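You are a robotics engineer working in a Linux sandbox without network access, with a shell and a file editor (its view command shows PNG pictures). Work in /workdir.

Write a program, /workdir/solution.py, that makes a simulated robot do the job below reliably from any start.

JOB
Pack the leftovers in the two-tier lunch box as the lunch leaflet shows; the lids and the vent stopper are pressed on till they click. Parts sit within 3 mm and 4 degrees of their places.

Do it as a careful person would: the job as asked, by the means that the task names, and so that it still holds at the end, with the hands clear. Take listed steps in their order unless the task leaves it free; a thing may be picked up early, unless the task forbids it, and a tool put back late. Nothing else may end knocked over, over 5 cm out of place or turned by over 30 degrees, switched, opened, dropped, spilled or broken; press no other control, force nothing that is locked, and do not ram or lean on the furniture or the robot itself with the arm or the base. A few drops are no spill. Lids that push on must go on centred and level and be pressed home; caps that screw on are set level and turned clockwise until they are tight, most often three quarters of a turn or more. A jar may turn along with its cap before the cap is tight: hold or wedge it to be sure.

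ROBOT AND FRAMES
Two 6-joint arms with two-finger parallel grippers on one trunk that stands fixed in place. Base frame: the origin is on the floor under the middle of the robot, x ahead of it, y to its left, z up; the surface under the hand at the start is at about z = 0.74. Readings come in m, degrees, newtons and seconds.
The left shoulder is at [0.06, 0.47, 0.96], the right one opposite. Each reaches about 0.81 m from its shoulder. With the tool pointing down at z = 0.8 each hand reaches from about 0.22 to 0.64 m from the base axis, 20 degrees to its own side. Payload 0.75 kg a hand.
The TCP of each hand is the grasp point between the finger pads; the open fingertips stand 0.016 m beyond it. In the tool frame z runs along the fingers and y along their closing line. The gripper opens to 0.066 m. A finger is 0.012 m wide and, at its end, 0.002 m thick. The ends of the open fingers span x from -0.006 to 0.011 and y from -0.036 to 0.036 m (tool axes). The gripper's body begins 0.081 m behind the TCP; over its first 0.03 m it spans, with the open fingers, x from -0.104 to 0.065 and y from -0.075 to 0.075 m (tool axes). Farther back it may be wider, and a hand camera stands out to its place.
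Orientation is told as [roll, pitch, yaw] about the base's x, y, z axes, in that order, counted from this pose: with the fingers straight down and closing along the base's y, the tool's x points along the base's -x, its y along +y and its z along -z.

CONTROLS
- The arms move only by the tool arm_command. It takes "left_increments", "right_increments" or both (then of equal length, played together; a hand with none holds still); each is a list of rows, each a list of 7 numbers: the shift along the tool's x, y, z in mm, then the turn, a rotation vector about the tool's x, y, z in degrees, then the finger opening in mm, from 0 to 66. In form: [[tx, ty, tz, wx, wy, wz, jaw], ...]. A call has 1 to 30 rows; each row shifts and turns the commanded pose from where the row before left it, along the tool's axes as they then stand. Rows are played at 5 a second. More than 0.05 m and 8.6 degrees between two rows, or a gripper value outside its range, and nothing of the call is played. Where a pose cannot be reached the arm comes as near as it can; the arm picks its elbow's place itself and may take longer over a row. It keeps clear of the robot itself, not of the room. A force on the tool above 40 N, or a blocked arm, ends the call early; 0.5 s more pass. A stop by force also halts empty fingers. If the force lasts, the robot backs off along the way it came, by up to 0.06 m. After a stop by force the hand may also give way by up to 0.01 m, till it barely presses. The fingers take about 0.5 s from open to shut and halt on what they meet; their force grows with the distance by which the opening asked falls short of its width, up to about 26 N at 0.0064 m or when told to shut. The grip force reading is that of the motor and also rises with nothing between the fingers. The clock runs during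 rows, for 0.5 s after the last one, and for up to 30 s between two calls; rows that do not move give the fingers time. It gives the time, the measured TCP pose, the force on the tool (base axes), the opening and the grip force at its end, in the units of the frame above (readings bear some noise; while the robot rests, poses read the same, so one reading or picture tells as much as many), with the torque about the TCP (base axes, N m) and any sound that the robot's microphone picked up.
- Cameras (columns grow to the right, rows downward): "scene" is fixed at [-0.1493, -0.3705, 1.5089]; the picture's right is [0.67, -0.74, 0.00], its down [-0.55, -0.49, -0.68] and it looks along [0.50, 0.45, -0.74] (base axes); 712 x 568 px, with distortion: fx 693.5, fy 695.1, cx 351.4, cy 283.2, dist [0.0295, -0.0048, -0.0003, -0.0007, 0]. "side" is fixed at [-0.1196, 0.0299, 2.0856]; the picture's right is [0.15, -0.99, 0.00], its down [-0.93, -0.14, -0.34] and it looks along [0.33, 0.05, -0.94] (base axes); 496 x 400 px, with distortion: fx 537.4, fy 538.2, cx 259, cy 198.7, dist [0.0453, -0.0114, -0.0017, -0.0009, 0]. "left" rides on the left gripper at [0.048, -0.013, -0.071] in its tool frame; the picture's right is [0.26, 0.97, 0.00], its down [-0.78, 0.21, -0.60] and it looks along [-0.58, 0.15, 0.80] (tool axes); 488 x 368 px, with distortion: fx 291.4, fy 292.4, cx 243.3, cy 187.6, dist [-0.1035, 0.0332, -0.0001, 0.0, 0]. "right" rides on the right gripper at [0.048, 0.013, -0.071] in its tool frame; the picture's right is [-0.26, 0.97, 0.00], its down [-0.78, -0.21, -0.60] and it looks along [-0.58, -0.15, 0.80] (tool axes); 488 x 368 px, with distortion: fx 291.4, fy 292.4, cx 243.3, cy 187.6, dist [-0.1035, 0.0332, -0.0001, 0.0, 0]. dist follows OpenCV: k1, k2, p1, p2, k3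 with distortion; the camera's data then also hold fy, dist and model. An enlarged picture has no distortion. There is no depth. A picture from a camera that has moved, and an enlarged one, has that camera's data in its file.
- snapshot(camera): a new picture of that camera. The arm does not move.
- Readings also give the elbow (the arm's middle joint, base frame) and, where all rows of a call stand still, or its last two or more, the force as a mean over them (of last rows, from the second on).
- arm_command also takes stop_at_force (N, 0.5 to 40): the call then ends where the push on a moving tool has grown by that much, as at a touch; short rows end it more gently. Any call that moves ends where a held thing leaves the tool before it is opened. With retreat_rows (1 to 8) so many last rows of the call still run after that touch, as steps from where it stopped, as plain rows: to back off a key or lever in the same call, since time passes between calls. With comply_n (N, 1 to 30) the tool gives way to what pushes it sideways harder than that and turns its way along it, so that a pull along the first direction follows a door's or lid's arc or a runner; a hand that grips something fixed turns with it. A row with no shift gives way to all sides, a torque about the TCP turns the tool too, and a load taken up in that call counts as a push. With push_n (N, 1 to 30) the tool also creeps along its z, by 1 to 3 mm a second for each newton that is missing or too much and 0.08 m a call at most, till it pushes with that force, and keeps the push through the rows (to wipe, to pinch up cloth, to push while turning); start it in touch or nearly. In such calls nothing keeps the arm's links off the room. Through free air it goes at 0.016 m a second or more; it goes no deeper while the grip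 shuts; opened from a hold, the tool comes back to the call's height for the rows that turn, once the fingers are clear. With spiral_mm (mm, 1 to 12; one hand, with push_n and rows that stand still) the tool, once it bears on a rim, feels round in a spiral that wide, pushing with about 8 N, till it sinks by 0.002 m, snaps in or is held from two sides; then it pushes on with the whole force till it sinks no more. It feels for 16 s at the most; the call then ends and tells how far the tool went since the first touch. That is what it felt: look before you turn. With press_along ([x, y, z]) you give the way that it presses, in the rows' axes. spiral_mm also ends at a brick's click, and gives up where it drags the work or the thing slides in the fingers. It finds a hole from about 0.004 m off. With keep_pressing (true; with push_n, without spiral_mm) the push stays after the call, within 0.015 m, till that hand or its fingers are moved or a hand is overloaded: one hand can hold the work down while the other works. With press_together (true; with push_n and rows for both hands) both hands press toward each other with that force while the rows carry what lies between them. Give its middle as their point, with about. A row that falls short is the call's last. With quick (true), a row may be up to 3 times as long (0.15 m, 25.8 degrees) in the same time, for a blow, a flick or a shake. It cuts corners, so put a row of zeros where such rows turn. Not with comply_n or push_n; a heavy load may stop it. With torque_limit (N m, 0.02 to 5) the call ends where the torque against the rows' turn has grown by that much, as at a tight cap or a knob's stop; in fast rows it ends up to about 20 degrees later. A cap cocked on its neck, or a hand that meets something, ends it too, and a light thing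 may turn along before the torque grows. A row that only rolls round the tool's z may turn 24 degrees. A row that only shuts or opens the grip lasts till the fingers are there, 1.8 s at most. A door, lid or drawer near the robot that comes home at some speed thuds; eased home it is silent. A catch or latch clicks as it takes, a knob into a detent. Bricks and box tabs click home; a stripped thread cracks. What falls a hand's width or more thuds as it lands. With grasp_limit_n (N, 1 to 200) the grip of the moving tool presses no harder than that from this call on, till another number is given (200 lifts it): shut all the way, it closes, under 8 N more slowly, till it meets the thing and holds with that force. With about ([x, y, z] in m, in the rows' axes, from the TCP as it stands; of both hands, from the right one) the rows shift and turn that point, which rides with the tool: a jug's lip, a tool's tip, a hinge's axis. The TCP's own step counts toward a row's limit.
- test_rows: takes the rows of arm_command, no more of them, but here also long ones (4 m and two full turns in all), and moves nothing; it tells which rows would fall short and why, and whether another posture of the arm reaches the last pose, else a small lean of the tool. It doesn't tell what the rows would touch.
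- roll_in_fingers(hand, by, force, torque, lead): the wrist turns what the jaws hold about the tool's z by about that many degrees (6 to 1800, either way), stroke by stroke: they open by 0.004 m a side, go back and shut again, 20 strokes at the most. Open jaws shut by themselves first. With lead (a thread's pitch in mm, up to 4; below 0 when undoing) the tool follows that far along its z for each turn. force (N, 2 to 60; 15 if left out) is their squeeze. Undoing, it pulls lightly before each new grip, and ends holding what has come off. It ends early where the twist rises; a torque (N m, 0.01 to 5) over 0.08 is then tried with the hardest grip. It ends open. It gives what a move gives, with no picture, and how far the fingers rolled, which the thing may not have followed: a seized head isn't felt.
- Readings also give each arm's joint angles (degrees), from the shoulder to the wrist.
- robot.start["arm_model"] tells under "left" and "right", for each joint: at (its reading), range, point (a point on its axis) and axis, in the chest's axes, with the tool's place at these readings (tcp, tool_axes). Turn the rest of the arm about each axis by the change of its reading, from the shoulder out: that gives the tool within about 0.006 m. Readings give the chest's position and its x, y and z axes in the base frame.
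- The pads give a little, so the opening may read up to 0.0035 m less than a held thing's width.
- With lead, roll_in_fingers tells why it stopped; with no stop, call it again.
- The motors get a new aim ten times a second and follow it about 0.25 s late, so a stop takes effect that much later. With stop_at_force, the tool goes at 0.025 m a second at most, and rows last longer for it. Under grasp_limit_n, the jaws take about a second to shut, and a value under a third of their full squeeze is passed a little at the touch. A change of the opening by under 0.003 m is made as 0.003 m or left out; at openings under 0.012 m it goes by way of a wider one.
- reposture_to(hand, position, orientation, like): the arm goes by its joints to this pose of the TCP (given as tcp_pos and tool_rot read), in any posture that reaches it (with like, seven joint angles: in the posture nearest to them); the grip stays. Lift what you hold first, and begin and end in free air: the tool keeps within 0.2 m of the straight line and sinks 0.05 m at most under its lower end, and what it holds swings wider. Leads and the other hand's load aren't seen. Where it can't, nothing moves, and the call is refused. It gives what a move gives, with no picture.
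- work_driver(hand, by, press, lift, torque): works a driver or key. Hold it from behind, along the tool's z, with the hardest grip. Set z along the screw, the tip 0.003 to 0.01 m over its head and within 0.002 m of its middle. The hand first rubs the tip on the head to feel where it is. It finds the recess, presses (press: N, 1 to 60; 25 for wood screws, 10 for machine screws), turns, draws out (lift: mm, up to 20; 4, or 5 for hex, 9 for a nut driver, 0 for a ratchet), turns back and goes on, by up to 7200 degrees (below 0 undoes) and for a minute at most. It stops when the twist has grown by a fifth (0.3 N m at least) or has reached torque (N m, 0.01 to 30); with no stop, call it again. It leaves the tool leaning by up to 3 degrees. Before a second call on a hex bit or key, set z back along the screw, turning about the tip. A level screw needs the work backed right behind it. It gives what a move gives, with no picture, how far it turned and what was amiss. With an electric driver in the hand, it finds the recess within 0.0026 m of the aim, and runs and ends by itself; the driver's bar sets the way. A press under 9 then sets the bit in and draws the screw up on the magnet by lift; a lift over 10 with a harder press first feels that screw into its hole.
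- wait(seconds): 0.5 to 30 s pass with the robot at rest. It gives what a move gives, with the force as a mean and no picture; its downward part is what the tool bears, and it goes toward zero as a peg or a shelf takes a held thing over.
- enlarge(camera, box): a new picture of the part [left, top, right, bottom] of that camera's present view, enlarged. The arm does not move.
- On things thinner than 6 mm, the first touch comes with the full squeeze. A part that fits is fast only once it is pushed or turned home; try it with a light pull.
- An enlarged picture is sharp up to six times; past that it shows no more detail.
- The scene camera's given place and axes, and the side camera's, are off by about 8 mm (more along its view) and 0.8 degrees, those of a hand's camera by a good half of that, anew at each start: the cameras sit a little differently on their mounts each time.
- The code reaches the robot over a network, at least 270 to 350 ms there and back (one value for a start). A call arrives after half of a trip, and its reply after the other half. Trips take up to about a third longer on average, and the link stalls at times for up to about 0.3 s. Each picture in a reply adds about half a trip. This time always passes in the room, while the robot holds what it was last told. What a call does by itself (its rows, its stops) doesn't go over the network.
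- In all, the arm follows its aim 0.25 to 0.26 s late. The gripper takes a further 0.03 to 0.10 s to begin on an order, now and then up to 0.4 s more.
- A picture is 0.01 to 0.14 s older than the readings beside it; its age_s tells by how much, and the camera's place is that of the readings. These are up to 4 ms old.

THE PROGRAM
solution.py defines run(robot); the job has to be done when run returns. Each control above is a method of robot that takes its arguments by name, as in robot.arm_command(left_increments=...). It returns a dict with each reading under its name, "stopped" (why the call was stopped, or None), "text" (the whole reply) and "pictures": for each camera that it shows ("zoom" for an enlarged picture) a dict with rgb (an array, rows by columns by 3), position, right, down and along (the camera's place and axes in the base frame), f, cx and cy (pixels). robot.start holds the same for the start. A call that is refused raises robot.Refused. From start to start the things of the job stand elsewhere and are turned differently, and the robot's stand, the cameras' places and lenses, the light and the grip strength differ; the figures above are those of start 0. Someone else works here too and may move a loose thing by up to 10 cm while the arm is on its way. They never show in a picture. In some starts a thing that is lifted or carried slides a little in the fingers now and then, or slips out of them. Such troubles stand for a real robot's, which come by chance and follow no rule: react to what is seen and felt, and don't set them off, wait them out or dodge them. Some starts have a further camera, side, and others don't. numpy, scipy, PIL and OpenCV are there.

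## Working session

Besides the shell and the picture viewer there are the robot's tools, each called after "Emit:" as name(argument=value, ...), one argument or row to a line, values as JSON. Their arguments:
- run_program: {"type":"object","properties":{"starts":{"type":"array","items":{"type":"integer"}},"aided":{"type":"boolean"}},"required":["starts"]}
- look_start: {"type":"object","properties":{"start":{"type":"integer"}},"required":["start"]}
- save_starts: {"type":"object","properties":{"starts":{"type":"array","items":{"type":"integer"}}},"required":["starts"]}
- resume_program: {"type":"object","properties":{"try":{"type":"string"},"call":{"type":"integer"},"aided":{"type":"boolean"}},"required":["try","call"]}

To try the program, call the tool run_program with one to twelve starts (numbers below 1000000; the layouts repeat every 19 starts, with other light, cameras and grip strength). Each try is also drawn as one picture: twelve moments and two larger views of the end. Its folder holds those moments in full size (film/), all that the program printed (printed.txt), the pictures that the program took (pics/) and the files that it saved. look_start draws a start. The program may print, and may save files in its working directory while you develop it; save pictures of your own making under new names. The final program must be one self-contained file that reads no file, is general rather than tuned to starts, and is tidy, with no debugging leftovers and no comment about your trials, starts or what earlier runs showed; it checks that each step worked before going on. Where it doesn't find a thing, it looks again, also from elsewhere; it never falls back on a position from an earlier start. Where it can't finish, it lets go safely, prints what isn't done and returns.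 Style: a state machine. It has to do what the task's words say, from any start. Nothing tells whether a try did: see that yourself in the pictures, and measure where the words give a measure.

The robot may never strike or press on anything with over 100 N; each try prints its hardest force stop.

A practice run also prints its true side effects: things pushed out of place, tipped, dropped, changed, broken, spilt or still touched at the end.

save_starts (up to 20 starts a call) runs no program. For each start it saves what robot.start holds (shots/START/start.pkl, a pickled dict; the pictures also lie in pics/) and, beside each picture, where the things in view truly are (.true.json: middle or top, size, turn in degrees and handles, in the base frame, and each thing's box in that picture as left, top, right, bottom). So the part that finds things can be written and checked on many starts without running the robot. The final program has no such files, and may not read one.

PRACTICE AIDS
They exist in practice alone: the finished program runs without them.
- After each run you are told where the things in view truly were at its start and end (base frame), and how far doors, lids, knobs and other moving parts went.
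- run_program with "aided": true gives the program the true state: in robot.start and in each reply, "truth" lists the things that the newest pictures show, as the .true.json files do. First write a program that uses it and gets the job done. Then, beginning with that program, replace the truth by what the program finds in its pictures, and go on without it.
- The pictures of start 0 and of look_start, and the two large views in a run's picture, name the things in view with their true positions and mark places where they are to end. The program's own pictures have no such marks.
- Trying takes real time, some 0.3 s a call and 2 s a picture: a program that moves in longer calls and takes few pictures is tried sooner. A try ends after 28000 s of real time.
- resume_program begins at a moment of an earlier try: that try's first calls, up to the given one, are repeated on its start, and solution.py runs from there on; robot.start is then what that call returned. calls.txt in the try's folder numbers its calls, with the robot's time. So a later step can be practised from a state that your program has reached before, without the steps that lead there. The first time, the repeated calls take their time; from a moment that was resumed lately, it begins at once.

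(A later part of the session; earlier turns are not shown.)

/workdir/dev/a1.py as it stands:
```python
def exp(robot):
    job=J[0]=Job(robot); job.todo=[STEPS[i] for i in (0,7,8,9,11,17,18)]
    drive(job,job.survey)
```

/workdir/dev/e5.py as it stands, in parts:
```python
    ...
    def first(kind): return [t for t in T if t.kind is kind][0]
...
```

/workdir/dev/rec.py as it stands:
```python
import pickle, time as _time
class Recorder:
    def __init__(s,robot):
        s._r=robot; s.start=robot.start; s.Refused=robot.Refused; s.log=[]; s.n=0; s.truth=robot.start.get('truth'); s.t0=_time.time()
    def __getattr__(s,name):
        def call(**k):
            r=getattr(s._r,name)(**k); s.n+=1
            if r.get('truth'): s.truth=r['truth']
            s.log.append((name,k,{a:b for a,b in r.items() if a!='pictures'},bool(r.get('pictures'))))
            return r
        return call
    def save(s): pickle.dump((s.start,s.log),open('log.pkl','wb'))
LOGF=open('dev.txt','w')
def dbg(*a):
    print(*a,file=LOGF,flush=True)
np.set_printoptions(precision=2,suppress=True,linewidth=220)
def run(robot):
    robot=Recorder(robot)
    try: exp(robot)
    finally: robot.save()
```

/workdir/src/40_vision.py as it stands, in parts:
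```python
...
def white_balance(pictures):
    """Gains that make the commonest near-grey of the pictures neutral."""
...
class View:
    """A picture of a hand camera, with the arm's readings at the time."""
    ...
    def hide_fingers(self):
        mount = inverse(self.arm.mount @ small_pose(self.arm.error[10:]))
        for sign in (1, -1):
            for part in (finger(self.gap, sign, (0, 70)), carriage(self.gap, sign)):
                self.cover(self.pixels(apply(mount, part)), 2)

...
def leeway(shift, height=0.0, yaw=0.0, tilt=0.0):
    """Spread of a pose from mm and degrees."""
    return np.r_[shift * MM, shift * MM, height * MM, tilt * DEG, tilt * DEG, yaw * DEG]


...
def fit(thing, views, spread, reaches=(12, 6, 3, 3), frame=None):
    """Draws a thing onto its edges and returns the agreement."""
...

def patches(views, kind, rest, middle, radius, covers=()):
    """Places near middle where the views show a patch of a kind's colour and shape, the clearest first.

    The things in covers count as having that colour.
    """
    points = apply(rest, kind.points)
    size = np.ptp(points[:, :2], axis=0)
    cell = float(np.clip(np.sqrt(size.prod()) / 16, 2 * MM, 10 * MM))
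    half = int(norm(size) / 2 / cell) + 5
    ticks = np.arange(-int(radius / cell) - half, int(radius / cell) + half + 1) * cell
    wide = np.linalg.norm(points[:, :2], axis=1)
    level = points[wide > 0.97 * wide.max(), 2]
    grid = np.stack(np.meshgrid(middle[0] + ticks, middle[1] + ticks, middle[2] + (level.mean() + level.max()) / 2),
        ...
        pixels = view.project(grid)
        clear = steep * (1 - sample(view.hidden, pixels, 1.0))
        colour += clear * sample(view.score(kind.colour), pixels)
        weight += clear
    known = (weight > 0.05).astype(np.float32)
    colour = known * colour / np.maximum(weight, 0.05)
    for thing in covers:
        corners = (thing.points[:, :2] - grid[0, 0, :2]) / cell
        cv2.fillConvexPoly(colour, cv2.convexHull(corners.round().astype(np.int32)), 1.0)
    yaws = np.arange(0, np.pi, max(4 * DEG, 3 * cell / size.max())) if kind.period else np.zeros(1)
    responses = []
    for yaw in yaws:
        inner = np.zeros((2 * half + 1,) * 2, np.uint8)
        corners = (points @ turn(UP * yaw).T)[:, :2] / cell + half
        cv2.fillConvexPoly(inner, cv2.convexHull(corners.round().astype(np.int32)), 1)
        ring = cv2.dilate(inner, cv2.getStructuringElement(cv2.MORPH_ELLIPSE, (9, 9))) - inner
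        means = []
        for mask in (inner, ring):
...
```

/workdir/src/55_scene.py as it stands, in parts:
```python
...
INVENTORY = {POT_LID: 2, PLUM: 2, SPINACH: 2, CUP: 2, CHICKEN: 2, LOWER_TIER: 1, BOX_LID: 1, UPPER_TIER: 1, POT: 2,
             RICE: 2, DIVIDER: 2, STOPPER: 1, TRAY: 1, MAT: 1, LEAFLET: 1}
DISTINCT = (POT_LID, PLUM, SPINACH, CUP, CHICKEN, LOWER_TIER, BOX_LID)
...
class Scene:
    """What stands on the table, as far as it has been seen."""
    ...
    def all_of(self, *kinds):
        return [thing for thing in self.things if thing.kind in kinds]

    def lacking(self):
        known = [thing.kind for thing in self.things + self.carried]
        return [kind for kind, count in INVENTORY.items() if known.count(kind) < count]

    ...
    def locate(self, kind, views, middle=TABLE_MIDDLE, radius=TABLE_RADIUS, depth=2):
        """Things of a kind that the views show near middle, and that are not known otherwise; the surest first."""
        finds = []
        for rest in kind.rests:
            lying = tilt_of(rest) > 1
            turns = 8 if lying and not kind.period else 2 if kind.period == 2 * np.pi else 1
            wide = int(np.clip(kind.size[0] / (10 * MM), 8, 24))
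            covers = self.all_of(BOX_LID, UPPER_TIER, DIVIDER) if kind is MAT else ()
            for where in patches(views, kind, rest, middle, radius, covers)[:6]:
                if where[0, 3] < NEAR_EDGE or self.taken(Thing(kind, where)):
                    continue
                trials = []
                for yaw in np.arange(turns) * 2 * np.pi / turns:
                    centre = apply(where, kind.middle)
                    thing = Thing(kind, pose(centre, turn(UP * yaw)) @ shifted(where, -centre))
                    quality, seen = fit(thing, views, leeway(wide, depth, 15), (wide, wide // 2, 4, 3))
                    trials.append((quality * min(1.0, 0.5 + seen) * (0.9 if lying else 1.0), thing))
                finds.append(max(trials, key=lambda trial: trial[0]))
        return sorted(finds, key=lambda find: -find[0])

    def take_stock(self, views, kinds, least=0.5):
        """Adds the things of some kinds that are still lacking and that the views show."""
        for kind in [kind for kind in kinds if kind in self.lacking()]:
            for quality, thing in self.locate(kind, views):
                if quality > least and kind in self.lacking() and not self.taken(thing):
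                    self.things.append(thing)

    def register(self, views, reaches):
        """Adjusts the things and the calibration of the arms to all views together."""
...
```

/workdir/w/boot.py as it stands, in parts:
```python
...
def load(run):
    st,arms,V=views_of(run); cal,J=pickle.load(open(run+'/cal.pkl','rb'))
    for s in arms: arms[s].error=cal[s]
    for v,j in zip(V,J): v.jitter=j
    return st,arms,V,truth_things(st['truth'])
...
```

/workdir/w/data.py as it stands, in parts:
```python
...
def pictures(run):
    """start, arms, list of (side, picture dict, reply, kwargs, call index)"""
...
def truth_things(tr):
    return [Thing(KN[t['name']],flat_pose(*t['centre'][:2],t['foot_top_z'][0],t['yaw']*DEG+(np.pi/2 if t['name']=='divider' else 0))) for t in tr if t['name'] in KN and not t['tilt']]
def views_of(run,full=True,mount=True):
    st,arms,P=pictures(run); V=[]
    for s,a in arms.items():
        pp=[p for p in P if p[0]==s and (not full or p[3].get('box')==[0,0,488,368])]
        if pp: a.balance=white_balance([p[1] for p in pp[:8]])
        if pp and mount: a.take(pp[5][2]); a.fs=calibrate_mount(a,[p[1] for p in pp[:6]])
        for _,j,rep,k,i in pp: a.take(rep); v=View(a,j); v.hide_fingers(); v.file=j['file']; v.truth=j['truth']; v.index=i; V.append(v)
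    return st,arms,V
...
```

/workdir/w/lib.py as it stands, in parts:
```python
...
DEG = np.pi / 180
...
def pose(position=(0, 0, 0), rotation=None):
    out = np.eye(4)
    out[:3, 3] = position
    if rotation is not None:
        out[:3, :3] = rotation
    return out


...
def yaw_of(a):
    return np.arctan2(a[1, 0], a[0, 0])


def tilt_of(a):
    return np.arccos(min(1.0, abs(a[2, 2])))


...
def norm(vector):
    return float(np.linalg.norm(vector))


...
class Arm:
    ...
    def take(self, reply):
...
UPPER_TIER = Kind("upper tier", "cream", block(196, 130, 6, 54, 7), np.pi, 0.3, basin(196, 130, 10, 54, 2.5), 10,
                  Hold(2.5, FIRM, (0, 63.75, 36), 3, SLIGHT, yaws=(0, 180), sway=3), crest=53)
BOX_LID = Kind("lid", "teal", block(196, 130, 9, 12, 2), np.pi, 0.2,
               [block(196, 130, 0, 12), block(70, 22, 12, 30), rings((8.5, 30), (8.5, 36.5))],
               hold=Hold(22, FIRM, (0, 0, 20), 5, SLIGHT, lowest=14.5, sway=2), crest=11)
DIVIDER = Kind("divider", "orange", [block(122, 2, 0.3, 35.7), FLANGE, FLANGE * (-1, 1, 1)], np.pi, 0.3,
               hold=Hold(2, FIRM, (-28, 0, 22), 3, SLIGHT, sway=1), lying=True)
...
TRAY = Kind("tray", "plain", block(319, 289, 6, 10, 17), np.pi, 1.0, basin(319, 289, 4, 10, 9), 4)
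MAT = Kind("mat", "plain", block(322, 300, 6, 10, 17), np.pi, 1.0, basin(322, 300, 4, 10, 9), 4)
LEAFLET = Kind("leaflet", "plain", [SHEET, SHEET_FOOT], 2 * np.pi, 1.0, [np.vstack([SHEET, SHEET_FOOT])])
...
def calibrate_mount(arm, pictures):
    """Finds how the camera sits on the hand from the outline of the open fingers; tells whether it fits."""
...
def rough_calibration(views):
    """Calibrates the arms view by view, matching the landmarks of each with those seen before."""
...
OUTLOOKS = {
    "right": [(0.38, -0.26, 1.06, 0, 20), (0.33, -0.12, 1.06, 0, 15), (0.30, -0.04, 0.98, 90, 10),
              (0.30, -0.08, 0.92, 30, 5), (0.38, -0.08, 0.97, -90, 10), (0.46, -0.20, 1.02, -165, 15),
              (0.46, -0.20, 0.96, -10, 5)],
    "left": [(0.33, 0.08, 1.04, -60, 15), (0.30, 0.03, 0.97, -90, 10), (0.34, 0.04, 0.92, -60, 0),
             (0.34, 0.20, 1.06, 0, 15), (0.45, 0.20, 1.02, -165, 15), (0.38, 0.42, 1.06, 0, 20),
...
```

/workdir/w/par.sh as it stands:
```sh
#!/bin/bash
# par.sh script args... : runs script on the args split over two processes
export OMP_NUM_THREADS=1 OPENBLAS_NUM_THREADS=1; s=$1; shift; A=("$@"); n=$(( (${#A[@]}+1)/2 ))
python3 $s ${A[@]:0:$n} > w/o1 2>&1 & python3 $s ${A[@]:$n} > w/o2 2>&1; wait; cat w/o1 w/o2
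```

View /tmp/m.png

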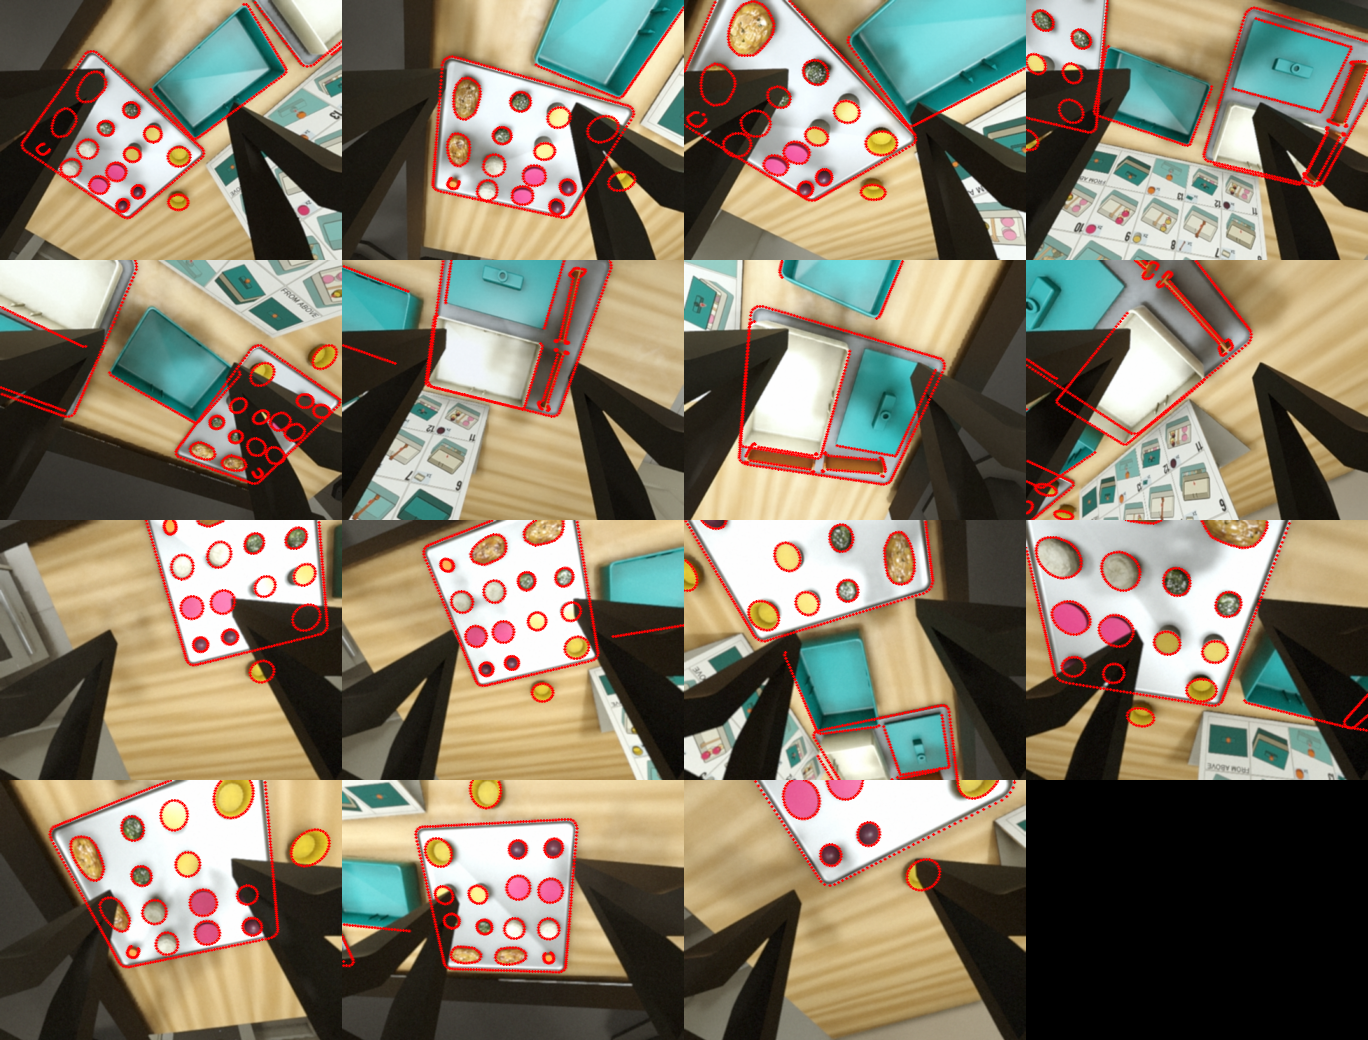

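```bash
cd /workdir; python3 - <<'E'
s=open('src/40_vision.py').read()
s=s.replace('''def patches(views, kind, rest, middle, radius, covers=()):
    """Places near middle where the views show a patch of a kind's colour and shape, the clearest first.

    The things in covers count as having that colour.
    """''','''def patches(views, kind, rest, middle, radius, covers=(), cover_score=0.0):
    """Places near middle where the views show a patch of a kind's colour and shape, the clearest first.

    Where the things in covers stand, the colour is taken to match by cover_score.
    """''')
s=s.replace("cv2.convexHull(corners.round().astype(np.int32)), 1.0)\n    yaws = np.arange(0, np.pi, max(","cv2.convexHull(corners.round().astype(np.int32)), cover_score)\n    yaws = np.arange(0, kind.period, max(")
open('src/40_vision.py','w').write(s)
s=open('src/55_scene.py').read()
s=s.replace('''            covers = self.all_of(BOX_LID, UPPER_TIER, DIVIDER) if kind is MAT else ()
            for where in patches(views, kind, rest, middle, radius, covers)[:6]:''','''            covers = self.all_of(*{MAT: (BOX_LID, UPPER_TIER, DIVIDER), LEAFLET: (TRAY, MAT)}.get(kind, ()))
            for where in patches(views, kind, rest, middle, radius, covers, float(kind is MAT))[:6]:''')
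open('src/55_scene.py','w').write(s)
E
./build.sh dev/j.py dev/a1.py
cat > w/t15.py <<'E'
from boot import *
import time
def survey_views(run):
    st,arms,P=pictures(run); V=[]
    for s in ('right','left'):
        a=arms[s]; pp=[p for p in P if p[0]==s and p[3].get('box')==[0,0,488,368]][:len(OUTLOOKS[s])]
        a.balance=white_balance([p[1] for p in pp]); a.take(pp[-1][2]); ok=calibrate_mount(a,[p[1] for p in pp])
        if not ok: print('MOUNT FAILED',s)
        for _,j,rep,k,i in pp: a.take(rep); v=View(a,j); v.hide_fingers(); V.append(v)
    return st,arms,V
if __name__=='__main__':
  for run in sys.argv[1:]:
    t0=time.time()
    st,arms,V=survey_views(run) if '013' not in run else views_of(run); rough_calibration(V); sc=Scene(); T=truth_things(st['truth'])
    for v in V: v.things=sc.things
    sc.take_stock(V,DISTINCT,0.3); sc.register(V,(20,12,8,4))
    sc.take_stock(V,INVENTORY); sc.register(V,(5,3,3))
    P=[(t,min([u for u in T if u.kind is t.kind],key=lambda u:norm((t.pose-u.pose)[:2,3]))) for t in sc.things if any(u.kind is t.kind for u in T)]
    P=[p for p in P if norm((p[0].pose-p[1].pose)[:2,3])<.03]
    a=np.array([p[0].pose[:2,3]@(1,1j) for p in P]); b=np.array([p[1].pose[:2,3]@(1,1j) for p in P])
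    k=np.polyfit(a,b,1); res=np.abs(np.polyval(k,a)-b)*1e3
    print(run[5:],'%.0fs'%(time.time()-t0),[k.name for k in sc.lacking()],'scale %.4f abs %.1f'%(abs(k[0]),np.abs(a-b).max()*1e3),' '.join('%s%.1f'%(p[0].kind.name[:3],r) for p,r in zip(P,res) if r>1),len(P),
      '| q',' '.join('%s%.2f%s'%(t.kind.name[:3],q,'L'*int(tilt_of(t.pose)>1)) for t in sc.things[1:] for q in [fit(t,V,leeway(.01),(3,))[0]] if q<.72 or tilt_of(t.pose)>1),'| leaf',[(np.round(t.pose[:2,3],2).tolist(),round(yaw_of(t.pose)/DEG)) for t in sc.all_of(LEAFLET)])
    pickle.dump(([(t.kind.name,t.pose) for t in sc.things],{s:a.error for s,a in arms.items()},[v.jitter for v in V]),open(run+'/scene.pkl','wb'))
E
time w/par.sh w/t15.py runs/013_* runs/018_*
```

```text
013_start0 25s [] scale 1.0005 abs 5.3  16 | q  | leaf [([0.55, 0.2], -7)]
013_start11 25s [] scale 0.9995 abs 14.5  16 | q div0.71 | leaf [([0.62, 0.09], -1)]
013_start12 27s [] scale 1.0012 abs 10.2 spi1.0 16 | q  | leaf [([0.55, 0.11], -3)]
013_start16 25s [] scale 0.9990 abs 4.8 div1.1 16 | q  | leaf [([0.6, 0.23], -6)]
013_start18 25s [] scale 0.9993 abs 2.5 spi1.2 ric1.1 16 | q div0.69 | leaf [([0.6, -0.01], -4)]
013_start2 24s [] scale 0.9988 abs 6.4  15 | q div0.85L | leaf [([0.56, 0.08], 10)]
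013_start3 24s [] scale 0.9982 abs 4.4  16 | q  | leaf [([0.59, 0.2], 3)]
013_start4 25s [] scale 0.9970 abs 4.1  16 | q  | leaf [([0.56, 0.07], 2)]
013_start7 26s [] scale 0.9993 abs 8.4  16 | q  | leaf [([0.59, 0.28], -1)]
013_start9 27s [] scale 1.0006 abs 7.3  16 | q  | leaf [([0.56, 0.09], 5)]
018_start1 27s [] scale 0.9976 abs 6.0  16 | q  | leaf [([0.56, 0.11], 4)]
018_start13 27s [] scale 1.0008 abs 12.1  16 | q lea0.62 | leaf [([0.54, 0.15], 2)]
018_start17 26s [] scale 1.0005 abs 4.8  16 | q  | leaf [([0.53, 0.18], 1)]
018_start18 26s [] scale 0.9988 abs 3.7 spi1.0 ric1.3 16 | q  | leaf [([0.6, -0.01], -4)]
real	3m6.507s
user	6m0.981s
sys	0m1.903s
```

```bash
cd /workdir
cat > w/t24.py <<'E'
from boot import *
import pickle
for run,calls in (('runs/017_start7',(144,146)),('runs/017_start16',(137,139))):
    st,log=pickle.load(open(run+'/log.pkl','rb')); print([l[2]['heard'] for l in log if 'heard' in l[2]])
    st,arms,P=pictures(run); a=arms['left']; a.balance=white_balance([p[1] for p in P if p[0]=='left'][:8])
    for s,j,rep,k,i in P:
        if i+1 in calls:
            a.take(rep); v=View(a,j); c=(243,150) if '7'==run[-1] else (255,162)
            pts=[(c[0]+dx,c[1]+dy) for dx,dy in ((0,0),(-38,0),(38,0),(0,-30),(0,30))]
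            print(i+1,[tuple(round(float(ch[y,x]),2) for ch in v.hsv) for x,y in pts])
E
python3 w/t24.py
```

```text
['snap']
144 [(37.33, 0.6, 0.3), (36.08, 0.61, 0.26), (34.78, 0.61, 0.22), (35.42, 0.59, 0.2), (33.51, 0.58, 0.19)]
146 [(36.82, 0.63, 0.35), (36.4, 0.6, 0.3), (37.44, 0.62, 0.27), (34.99, 0.6, 0.24), (36.34, 0.59, 0.23)]
['snap', 'snap', 'snap']
137 [(40.66, 0.65, 0.44), (36.92, 0.63, 0.28), (41.41, 0.67, 0.46), (39.91, 0.64, 0.4), (40.5, 0.66, 0.48)]
139 [(41.79, 0.67, 0.46), (35.2, 0.63, 0.3), (41.13, 0.67, 0.5), (41.11, 0.67, 0.44), (41.65, 0.67, 0.51)]
```

```bash
cd /workdir && wc -l src/*.py dev/*.py && cat build.sh
```

```text
   96 src/10_geometry.py
  282 src/20_arm.py
  164 src/30_shapes.py
  348 src/40_vision.py
   65 src/50_survey.py
  117 src/55_scene.py
  184 src/60_planning.py
   57 src/70_eyes.py
  287 src/80_job.py
    3 dev/a1.py
   33 dev/e1.py
   32 dev/e2.py
   32 dev/e3.py
   18 dev/e4.py
   62 dev/e5.py
   13 dev/e6.py
   26 dev/e7.py
   63 dev/j.py
   20 dev/rec.py
 1902 total
#!/bin/bash
cd /workdir; cat src/*.py > w/lib.py
if [ -n "$1" ]; then cat w/lib.py dev/rec.py "$@" > solution.py; else cp w/lib.py solution.py; fi
python3 -m py_compile solution.py
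```

```bash
cd /workdir && cat src/10_geometry.py src/20_arm.py
```

```text
"""Packs the two-tier lunch box in the order of the lunch leaflet."""
from functools import cached_property
from itertools import product

import cv2
import numpy as np
from scipy import ndimage
from scipy.spatial.transform import Rotation

MM = 0.001
DEG = np.pi / 180
TABLE_Z = 0.74
UP = np.array([0.0, 0.0, 1.0])
TOOL_DOWN = np.diag([-1.0, 1.0, -1.0])


# ---------------------------------------------------------------- geometry

def turn(rotvec):
    return cv2.Rodrigues(np.asarray(rotvec, float))[0]


def rotvec_of(rotation):
    return Rotation.from_matrix(rotation).as_rotvec()


def pose(position=(0, 0, 0), rotation=None):
    out = np.eye(4)
    out[:3, 3] = position
    if rotation is not None:
        out[:3, :3] = rotation
    return out


def flat_pose(x, y, z, yaw=0.0):
    return pose((x, y, z), turn(UP * yaw))


def small_pose(twist):
    return pose(twist[:3], turn(twist[3:6]))


def inverse(a):
    return pose(-a[:3, :3].T @ a[:3, 3], a[:3, :3].T)


def apply(a, points):
    return np.asarray(points) @ a[:3, :3].T + a[:3, 3]


def shifted(a, offset):
    return pose(a[:3, 3] + offset, a[:3, :3])


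def raised(a, height):
    return shifted(a, UP * height)


def blend(a, b, share):
    spin = rotvec_of(b[:3, :3] @ a[:3, :3].T)
    return pose(a[:3, 3] + share * (b[:3, 3] - a[:3, 3]), turn(spin * share) @ a[:3, :3])


def difference(a, b):
    """Shift and turn, in base axes, that lead from pose a to pose b."""
    return np.r_[b[:3, 3] - a[:3, 3], rotvec_of(b[:3, :3] @ a[:3, :3].T)]


def yaw_of(a):
    return np.arctan2(a[1, 0], a[0, 0])


def tilt_of(a):
    return np.arccos(min(1.0, abs(a[2, 2])))


def wrap(angle, period=2 * np.pi):
    return (angle + period / 2) % period - period / 2


def nearest_rotation(matrix):
    u, _, vt = np.linalg.svd(matrix)
    return u @ vt


def norm(vector):
    return float(np.linalg.norm(vector))


def tool_rotation(yaw=0.0, pitch=0.0, roll=0.0):
    """Fingers down, leaned by roll and pitch, then turned about the vertical."""
    return Rotation.from_euler("xyz", [roll, pitch, yaw]).as_matrix() @ TOOL_DOWN


def angles_of(rotation):
    return Rotation.from_matrix(rotation @ TOOL_DOWN).as_euler("xyz", degrees=True)


# ---------------------------------------------------------------- arms

WIDE_OPEN = 66 * MM


class Interrupted(Exception):
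    """A move ended before its last row."""


class OutOfReach(Exception):
    """The arm cannot follow a line."""


class Arm:
    """One arm: its kinematics, the errors of its readings and the play of its joints.

    Poses are true poses in the base frame, that is, corrected by the calibration.
    """

    JOINTS = [0, 1, 3, 4, 5, 6]
    LINK_MASSES = (0.8, 0.3, 0.4, 0.15, 0.6)
    LEVERS = np.array([0.5, 0.5, 0.35, 0.2, 0.2, 0.06])
    # A joint rests at its command less the sag, give or take the play. Both grow with its load (per N m).
    SAG = np.radians([[0.0, -1.39, -0.34, 0.0, 0.0, 0.0], [0.0, -0.175, -0.11, -0.5, -0.5, 0.0]])
    PLAY = np.radians([[0.12, 1.12, 0.46, 0.16, 0.27, 0.16], [0.0, 0.095, 0.06, 0.0, 0.0, 0.0]])
    WRIST, SPAN = 0.2, 0.597  # from the wrist to the TCP, and from the shoulder to the wrist at most
    # Spread of the calibration: joint zeros, sag per N m, camera shift, camera turn.
    ERROR_SPREAD = np.r_[[2.5 * DEG] * 6, 0.15 * DEG, 0.2 * DEG, 1.0 * DEG, 1.0 * DEG,
                         3 * MM, 3 * MM, 8 * MM, [0.5 * DEG] * 3]
    LOCAL_SPREAD = np.r_[0.2, 0.2, 0.25, 0.35, 0.35, 0.35, np.zeros(10)] * DEG

    def __init__(self, robot, side):
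        self.robot, self.side = robot, side
        start = robot.start
        model = start["arm_model"][side]
        chest = np.array(start["chest position"])
        self.zero = np.radians(model["at"])[self.JOINTS]
        self.limits = np.radians(model["range"])[self.JOINTS]
        self.points = np.array(model["point"])[self.JOINTS] + chest
        axes = np.array(model["axis"])[self.JOINTS]
        self.axes = axes / np.linalg.norm(axes, axis=1)[:, None]
        self.home = pose(np.array(model["tcp"]) + chest, nearest_rotation(np.array(model["tool_axes"]).T))
        self.shoulder = self.points[1]
        self.error, self.expected, self.spread = np.zeros(16), np.zeros(16), self.ERROR_SPREAD.copy()
        # What each joint has lately needed beyond its usual lead, moving down (row 0) and up (row 1).
        self.trim = np.zeros((2, 6))
        self.jaw = WIDE_OPEN
        self.balance = np.ones(3, np.float32)
        self.take(start)
        self.mount = inverse(self.read) @ camera_pose(start["pictures"][side])
        self.command = self.read
        self.outward = np.sign(self.shoulder[1])
        self.surveyed = self.error
        self.load, self.held = None, None  # the thing in the fingers, and its pose in the tool frame

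    # -- kinematics

    def chain(self, q):
        """Tool pose, and a point and the direction of each joint's axis."""
        frame = np.eye(4)
        points, axes = np.empty((6, 3)), np.empty((6, 3))
        for i in range(6):
            points[i] = apply(frame, self.points[i])
            axes[i] = frame[:3, :3] @ self.axes[i]
            spin = turn(self.axes[i] * (q[i] - self.zero[i]))
            frame = frame @ pose(self.points[i] - spin @ self.points[i], spin)
        return frame @ self.home, points, axes

    def jacobian(self, q):
        tool, points, axes = self.chain(q)
        return tool, np.vstack([np.cross(axes, tool[:3, 3] - points).T, axes.T])

    def solve(self, target, seed):
        """Joint angles near seed for a tool pose, or None where there are none."""
        q = np.array(seed, float)
        for _ in range(40):
            tool, jacobian = self.jacobian(q)
            miss = difference(tool, target)
            if np.abs(miss).max() < 1e-6:
                return q
            step = np.linalg.solve(jacobian.T @ jacobian + 1e-7 * np.eye(6), jacobian.T @ miss)
            q += step * min(1.0, 0.4 / np.abs(step).max())
        return None

    def gravity(self, q):
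        """Torque of the arm's weight on the shoulder, elbow, forearm and wrist."""
        tool, points, axes = self.chain(q)
        centres = np.vstack([(points[1:5] + points[2:6]) / 2, apply(tool, (-0.01, 0, -0.11))])
        weights = -9.81 * np.outer(self.LINK_MASSES, UP)
        torque = [np.cross(centres[j - 1:] - points[j], weights[j - 1:]).sum(0) @ axes[j] for j in range(1, 5)]
        return np.array(torque) - (7.0, 3.3, 0.0, 0.0)

    @staticmethod
    def joint_error(error, gravity):
        return error[:6] + np.r_[0.0, error[6:10] * gravity, 0.0]

    def true_tool(self, q):
        return self.chain(q + self.joint_error(self.error, self.gravity(q)))[0]

    def true_camera(self, q, gravity, error):
        return self.chain(q + self.joint_error(error, gravity))[0] @ self.mount @ small_pose(error[10:])

    def camera_levers(self, q, gravity):
        """How the camera shifts and turns with each part of the calibration."""
        camera, points, axes = self.chain(q + self.joint_error(self.error, gravity))
        camera = camera @ self.mount @ small_pose(self.error[10:])
        joints = np.vstack([np.cross(axes, camera[:3, 3] - points).T, axes.T])
        return np.hstack([joints, joints[:, 1:5] * gravity, np.kron(np.eye(2), camera[:3, :3])])

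    def joints_for(self, target, seed):
        """Readings at which the tool truly has the pose target, or None."""
        q = self.solve(target, seed)
        return None if q is None else q - self.joint_error(self.error, self.gravity(q))

    def take(self, reply):
        side = self.side
        self.read = pose(reply[side + "_tcp_pos"], tool_rotation(*np.radians(reply[side + "_tool_rot"])[::-1]))
        angles = np.radians(reply[side + "_joint angles"])[self.JOINTS]
        solved = self.solve(self.read, angles)
        self.q = solved if solved is not None and np.abs(solved - angles).max() < 2 * DEG else angles
        self.gap = reply[side + "_finger_gap"]
        self.force = np.array(reply[side + "_ft_force"])
        self.text = reply["text"]

    @property
    def tool(self):
        return self.true_tool(self.q)

    @property
    def holding(self):
        width = self.load.kind.hold.width
        return max(0.3 * width, width - 8 * MM) < self.gap < width + 6 * MM

    @property
    def load_points(self):
        return apply(self.held, self.load.kind.bulk) if self.load else None

    # -- moving

    def rows_to(self, commands, jaw):
        """Rows that lead through commanded poses, and the pose in which they end."""
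        rows, last = [], self.command
        for command in commands:
            step = inverse(last) @ command
            shift, spin = np.round(step[:3, 3] / MM, 1), np.round(rotvec_of(step[:3, :3]) / DEG, 2)
            rows.append([*shift.tolist(), *spin.tolist(), round(float(np.clip(jaw / MM, 0, 66)), 1)])
            last = last @ pose(shift * MM, turn(spin * DEG))
        return {self.side + "_increments": rows}, last

    def play(self, commands, **options):
        """Plays a list of commanded poses, one row each."""
        for first in range(0, len(commands), 30):
            rows, self.command = self.rows_to(commands[first:first + 30], self.jaw)
            reply = self.robot.arm_command(**rows, **options)
            self.take(reply)
            if reply["stopped"]:
                raise Interrupted(reply["stopped"])

    def aim_for(self, q, sense=np.zeros(6), torque=0.0):
        """Commanded joints that take the arm to q, each joint coming up (1), down (-1) or resting (0)."""
        load = np.r_[0.0, self.gravity(q), 0.0] - torque
        sag, play = self.SAG[0] + self.SAG[1] * load, self.PLAY[0] + self.PLAY[1] * load
        return q + sag + sense * play + np.select([sense < 0, sense > 0], self.trim, self.trim.mean(0))

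    def follow(self, path, still=0.15 * MM, **options):
        """Moves through joint readings, leading each joint across its play, and slackens at the end."""
        before, aims = self.q, []
        sense = np.zeros(6)
        for q in path:
            moving = np.abs(q - before) * self.LEVERS > still
            sense = np.where(moving, np.sign(q - before), sense)
            before = np.where(moving, q, before)
            aims.append(self.aim_for(q, sense))
        aims += [aims[-1], aims[-1], self.aim_for(path[-1])]
        commands, last = [], self.command
        for aim in aims:
            command = self.chain(aim)[0]
            gap = difference(last, command)
            parts = int(max(norm(gap[:3]) / 0.048, norm(gap[3:]) / (8.3 * DEG))) + 1
            commands += [blend(last, command, (i + 1) / parts) for i in range(parts)]
            last = command
        self.play(commands, **options)
        led = np.array([sense < 0, sense > 0])
        self.trim = np.clip(self.trim + 0.4 * led * (path[-1] - self.q), -0.35 * DEG, 0.35 * DEG)

    def within_limits(self, q):
        return bool(np.all((q > self.limits[:, 0] + 3 * DEG) & (q < self.limits[:, 1] - 3 * DEG)) and q[4] > 8 * DEG)

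    def within_reach(self, target):
        """A pose, drawn in toward the shoulder if it lies too far out."""
        wrist = apply(target, -self.WRIST * UP) - self.shoulder
        share = np.sqrt(max(self.SPAN ** 2 - wrist[2] ** 2, 0.01)) / norm(wrist[:2])
        return shifted(target, min(0.0, share - 1) * wrist * (1, 1, 0))

    def stretch(self, start, target, q, step):
        """Joint readings along a straight line, or None where the arm cannot follow it."""
        gap = difference(start, target)
        count = int(max(norm(gap[:3]) / step, norm(gap[3:]) / (7.5 * DEG))) + 1
        path = []
        for share in np.arange(1, count + 1) / count:
            q = self.joints_for(self.within_reach(blend(start, target, share)), q)
            if q is None or not self.within_limits(q):
                return None
            path.append(q)
        return path

    def line(self, targets, step):
        """Joint readings through targets; turns the long way round where the wrist needs it."""
        path, here = [self.q], self.tool
        for target in targets:
            part = self.stretch(here, target, path[-1], step)
            if part is None:
                middle = blend(here, target, 0.5)
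                middle[:3, :3] = turn(UP * np.pi) @ middle[:3, :3]
                first = self.stretch(here, middle, path[-1], step)
                second = first and self.stretch(middle, target, first[-1], step)
                if not second:
                    raise OutOfReach()
                part = first + second
            path += part
            here = target
        if norm((path[-1] - path[-2]) * self.LEVERS) > 8 * MM:
            path.insert(-1, 0.25 * path[-2] + 0.75 * path[-1])
        return path[1:]

    def reaches(self, target, opening):
        """Whether the arm can come down to a pose, also by the robot's own word where its body is near."""
        try:
            path = self.line([raised(target, 80 * MM), target], 60 * MM)
        except OutOfReach:
            return False
        if target[0, 3] > 0.31:
            return True
        path = path[::-(len(path) // 8 + 1)][::-1]
        rows, _ = self.rows_to([self.chain(self.aim_for(q))[0] for q in path], opening)
        return f"{len(path)} (row" not in self.robot.test_rows(**rows)["text"]

    def move(self, *targets, step=30 * MM, **options):
        self.trim *= 0.6
        self.follow(self.line(targets, step), **options)

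    def settle(self, target, tolerance=0.6 * MM, tries=5):
        """Corrects what friction has left of the error; returns the rest of it."""
        goal = self.joints_for(target, self.q)
        for attempt in range(tries + 1):
            miss = difference(self.tool, target)
            size = max(norm(miss[:2]), 0.7 * abs(miss[2]), 0.06 * norm(miss[3:]))
            if size < tolerance * (1 + 0.15 * attempt) or attempt == tries:
                return size
            self.follow([goal], still=0.6 * tolerance)

    def push(self, q, forces):
        """Presses straight down from the posture q with one force after the other, by leading each joint."""
        levers = -self.jacobian(q)[1][2]
        self.play([self.chain(self.aim_for(q, np.tanh(levers / 0.03) * (force > 0), levers * force))[0]
                   for force in forces])

    def reposture(self, target):
        """Moves by the joints; this also makes the commanded pose known again."""
        q = self.joints_for(target, self.q)
        command = self.chain(self.aim_for(q))[0]
        position, angles = np.round(command[:3, 3], 4), np.round(angles_of(command[:3, :3]), 1)
        self.take(self.robot.reposture_to(hand=self.side, position=position.tolist(), orientation=angles.tolist(),
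                                          like=np.insert(q / DEG, 2, 0.0).tolist()))
        self.command = pose(position, tool_rotation(*np.radians(angles)[::-1]))

    def regain(self, rise):
        """Goes straight up after a move that was cut short, and takes up the commanded pose again."""
        self.command = self.read
        self.play([raised(self.read, rise * share) for share in np.arange(1, 7) / 6])
        self.reposture(self.tool)

    def fingers(self, opening, rows=2, **options):
        self.jaw = opening
        self.play([self.command] * rows, **options)


def camera_pose(picture):
    axes = np.column_stack([picture["right"], picture["down"], picture["along"]])
    return pose(picture["position"], nearest_rotation(axes))
```

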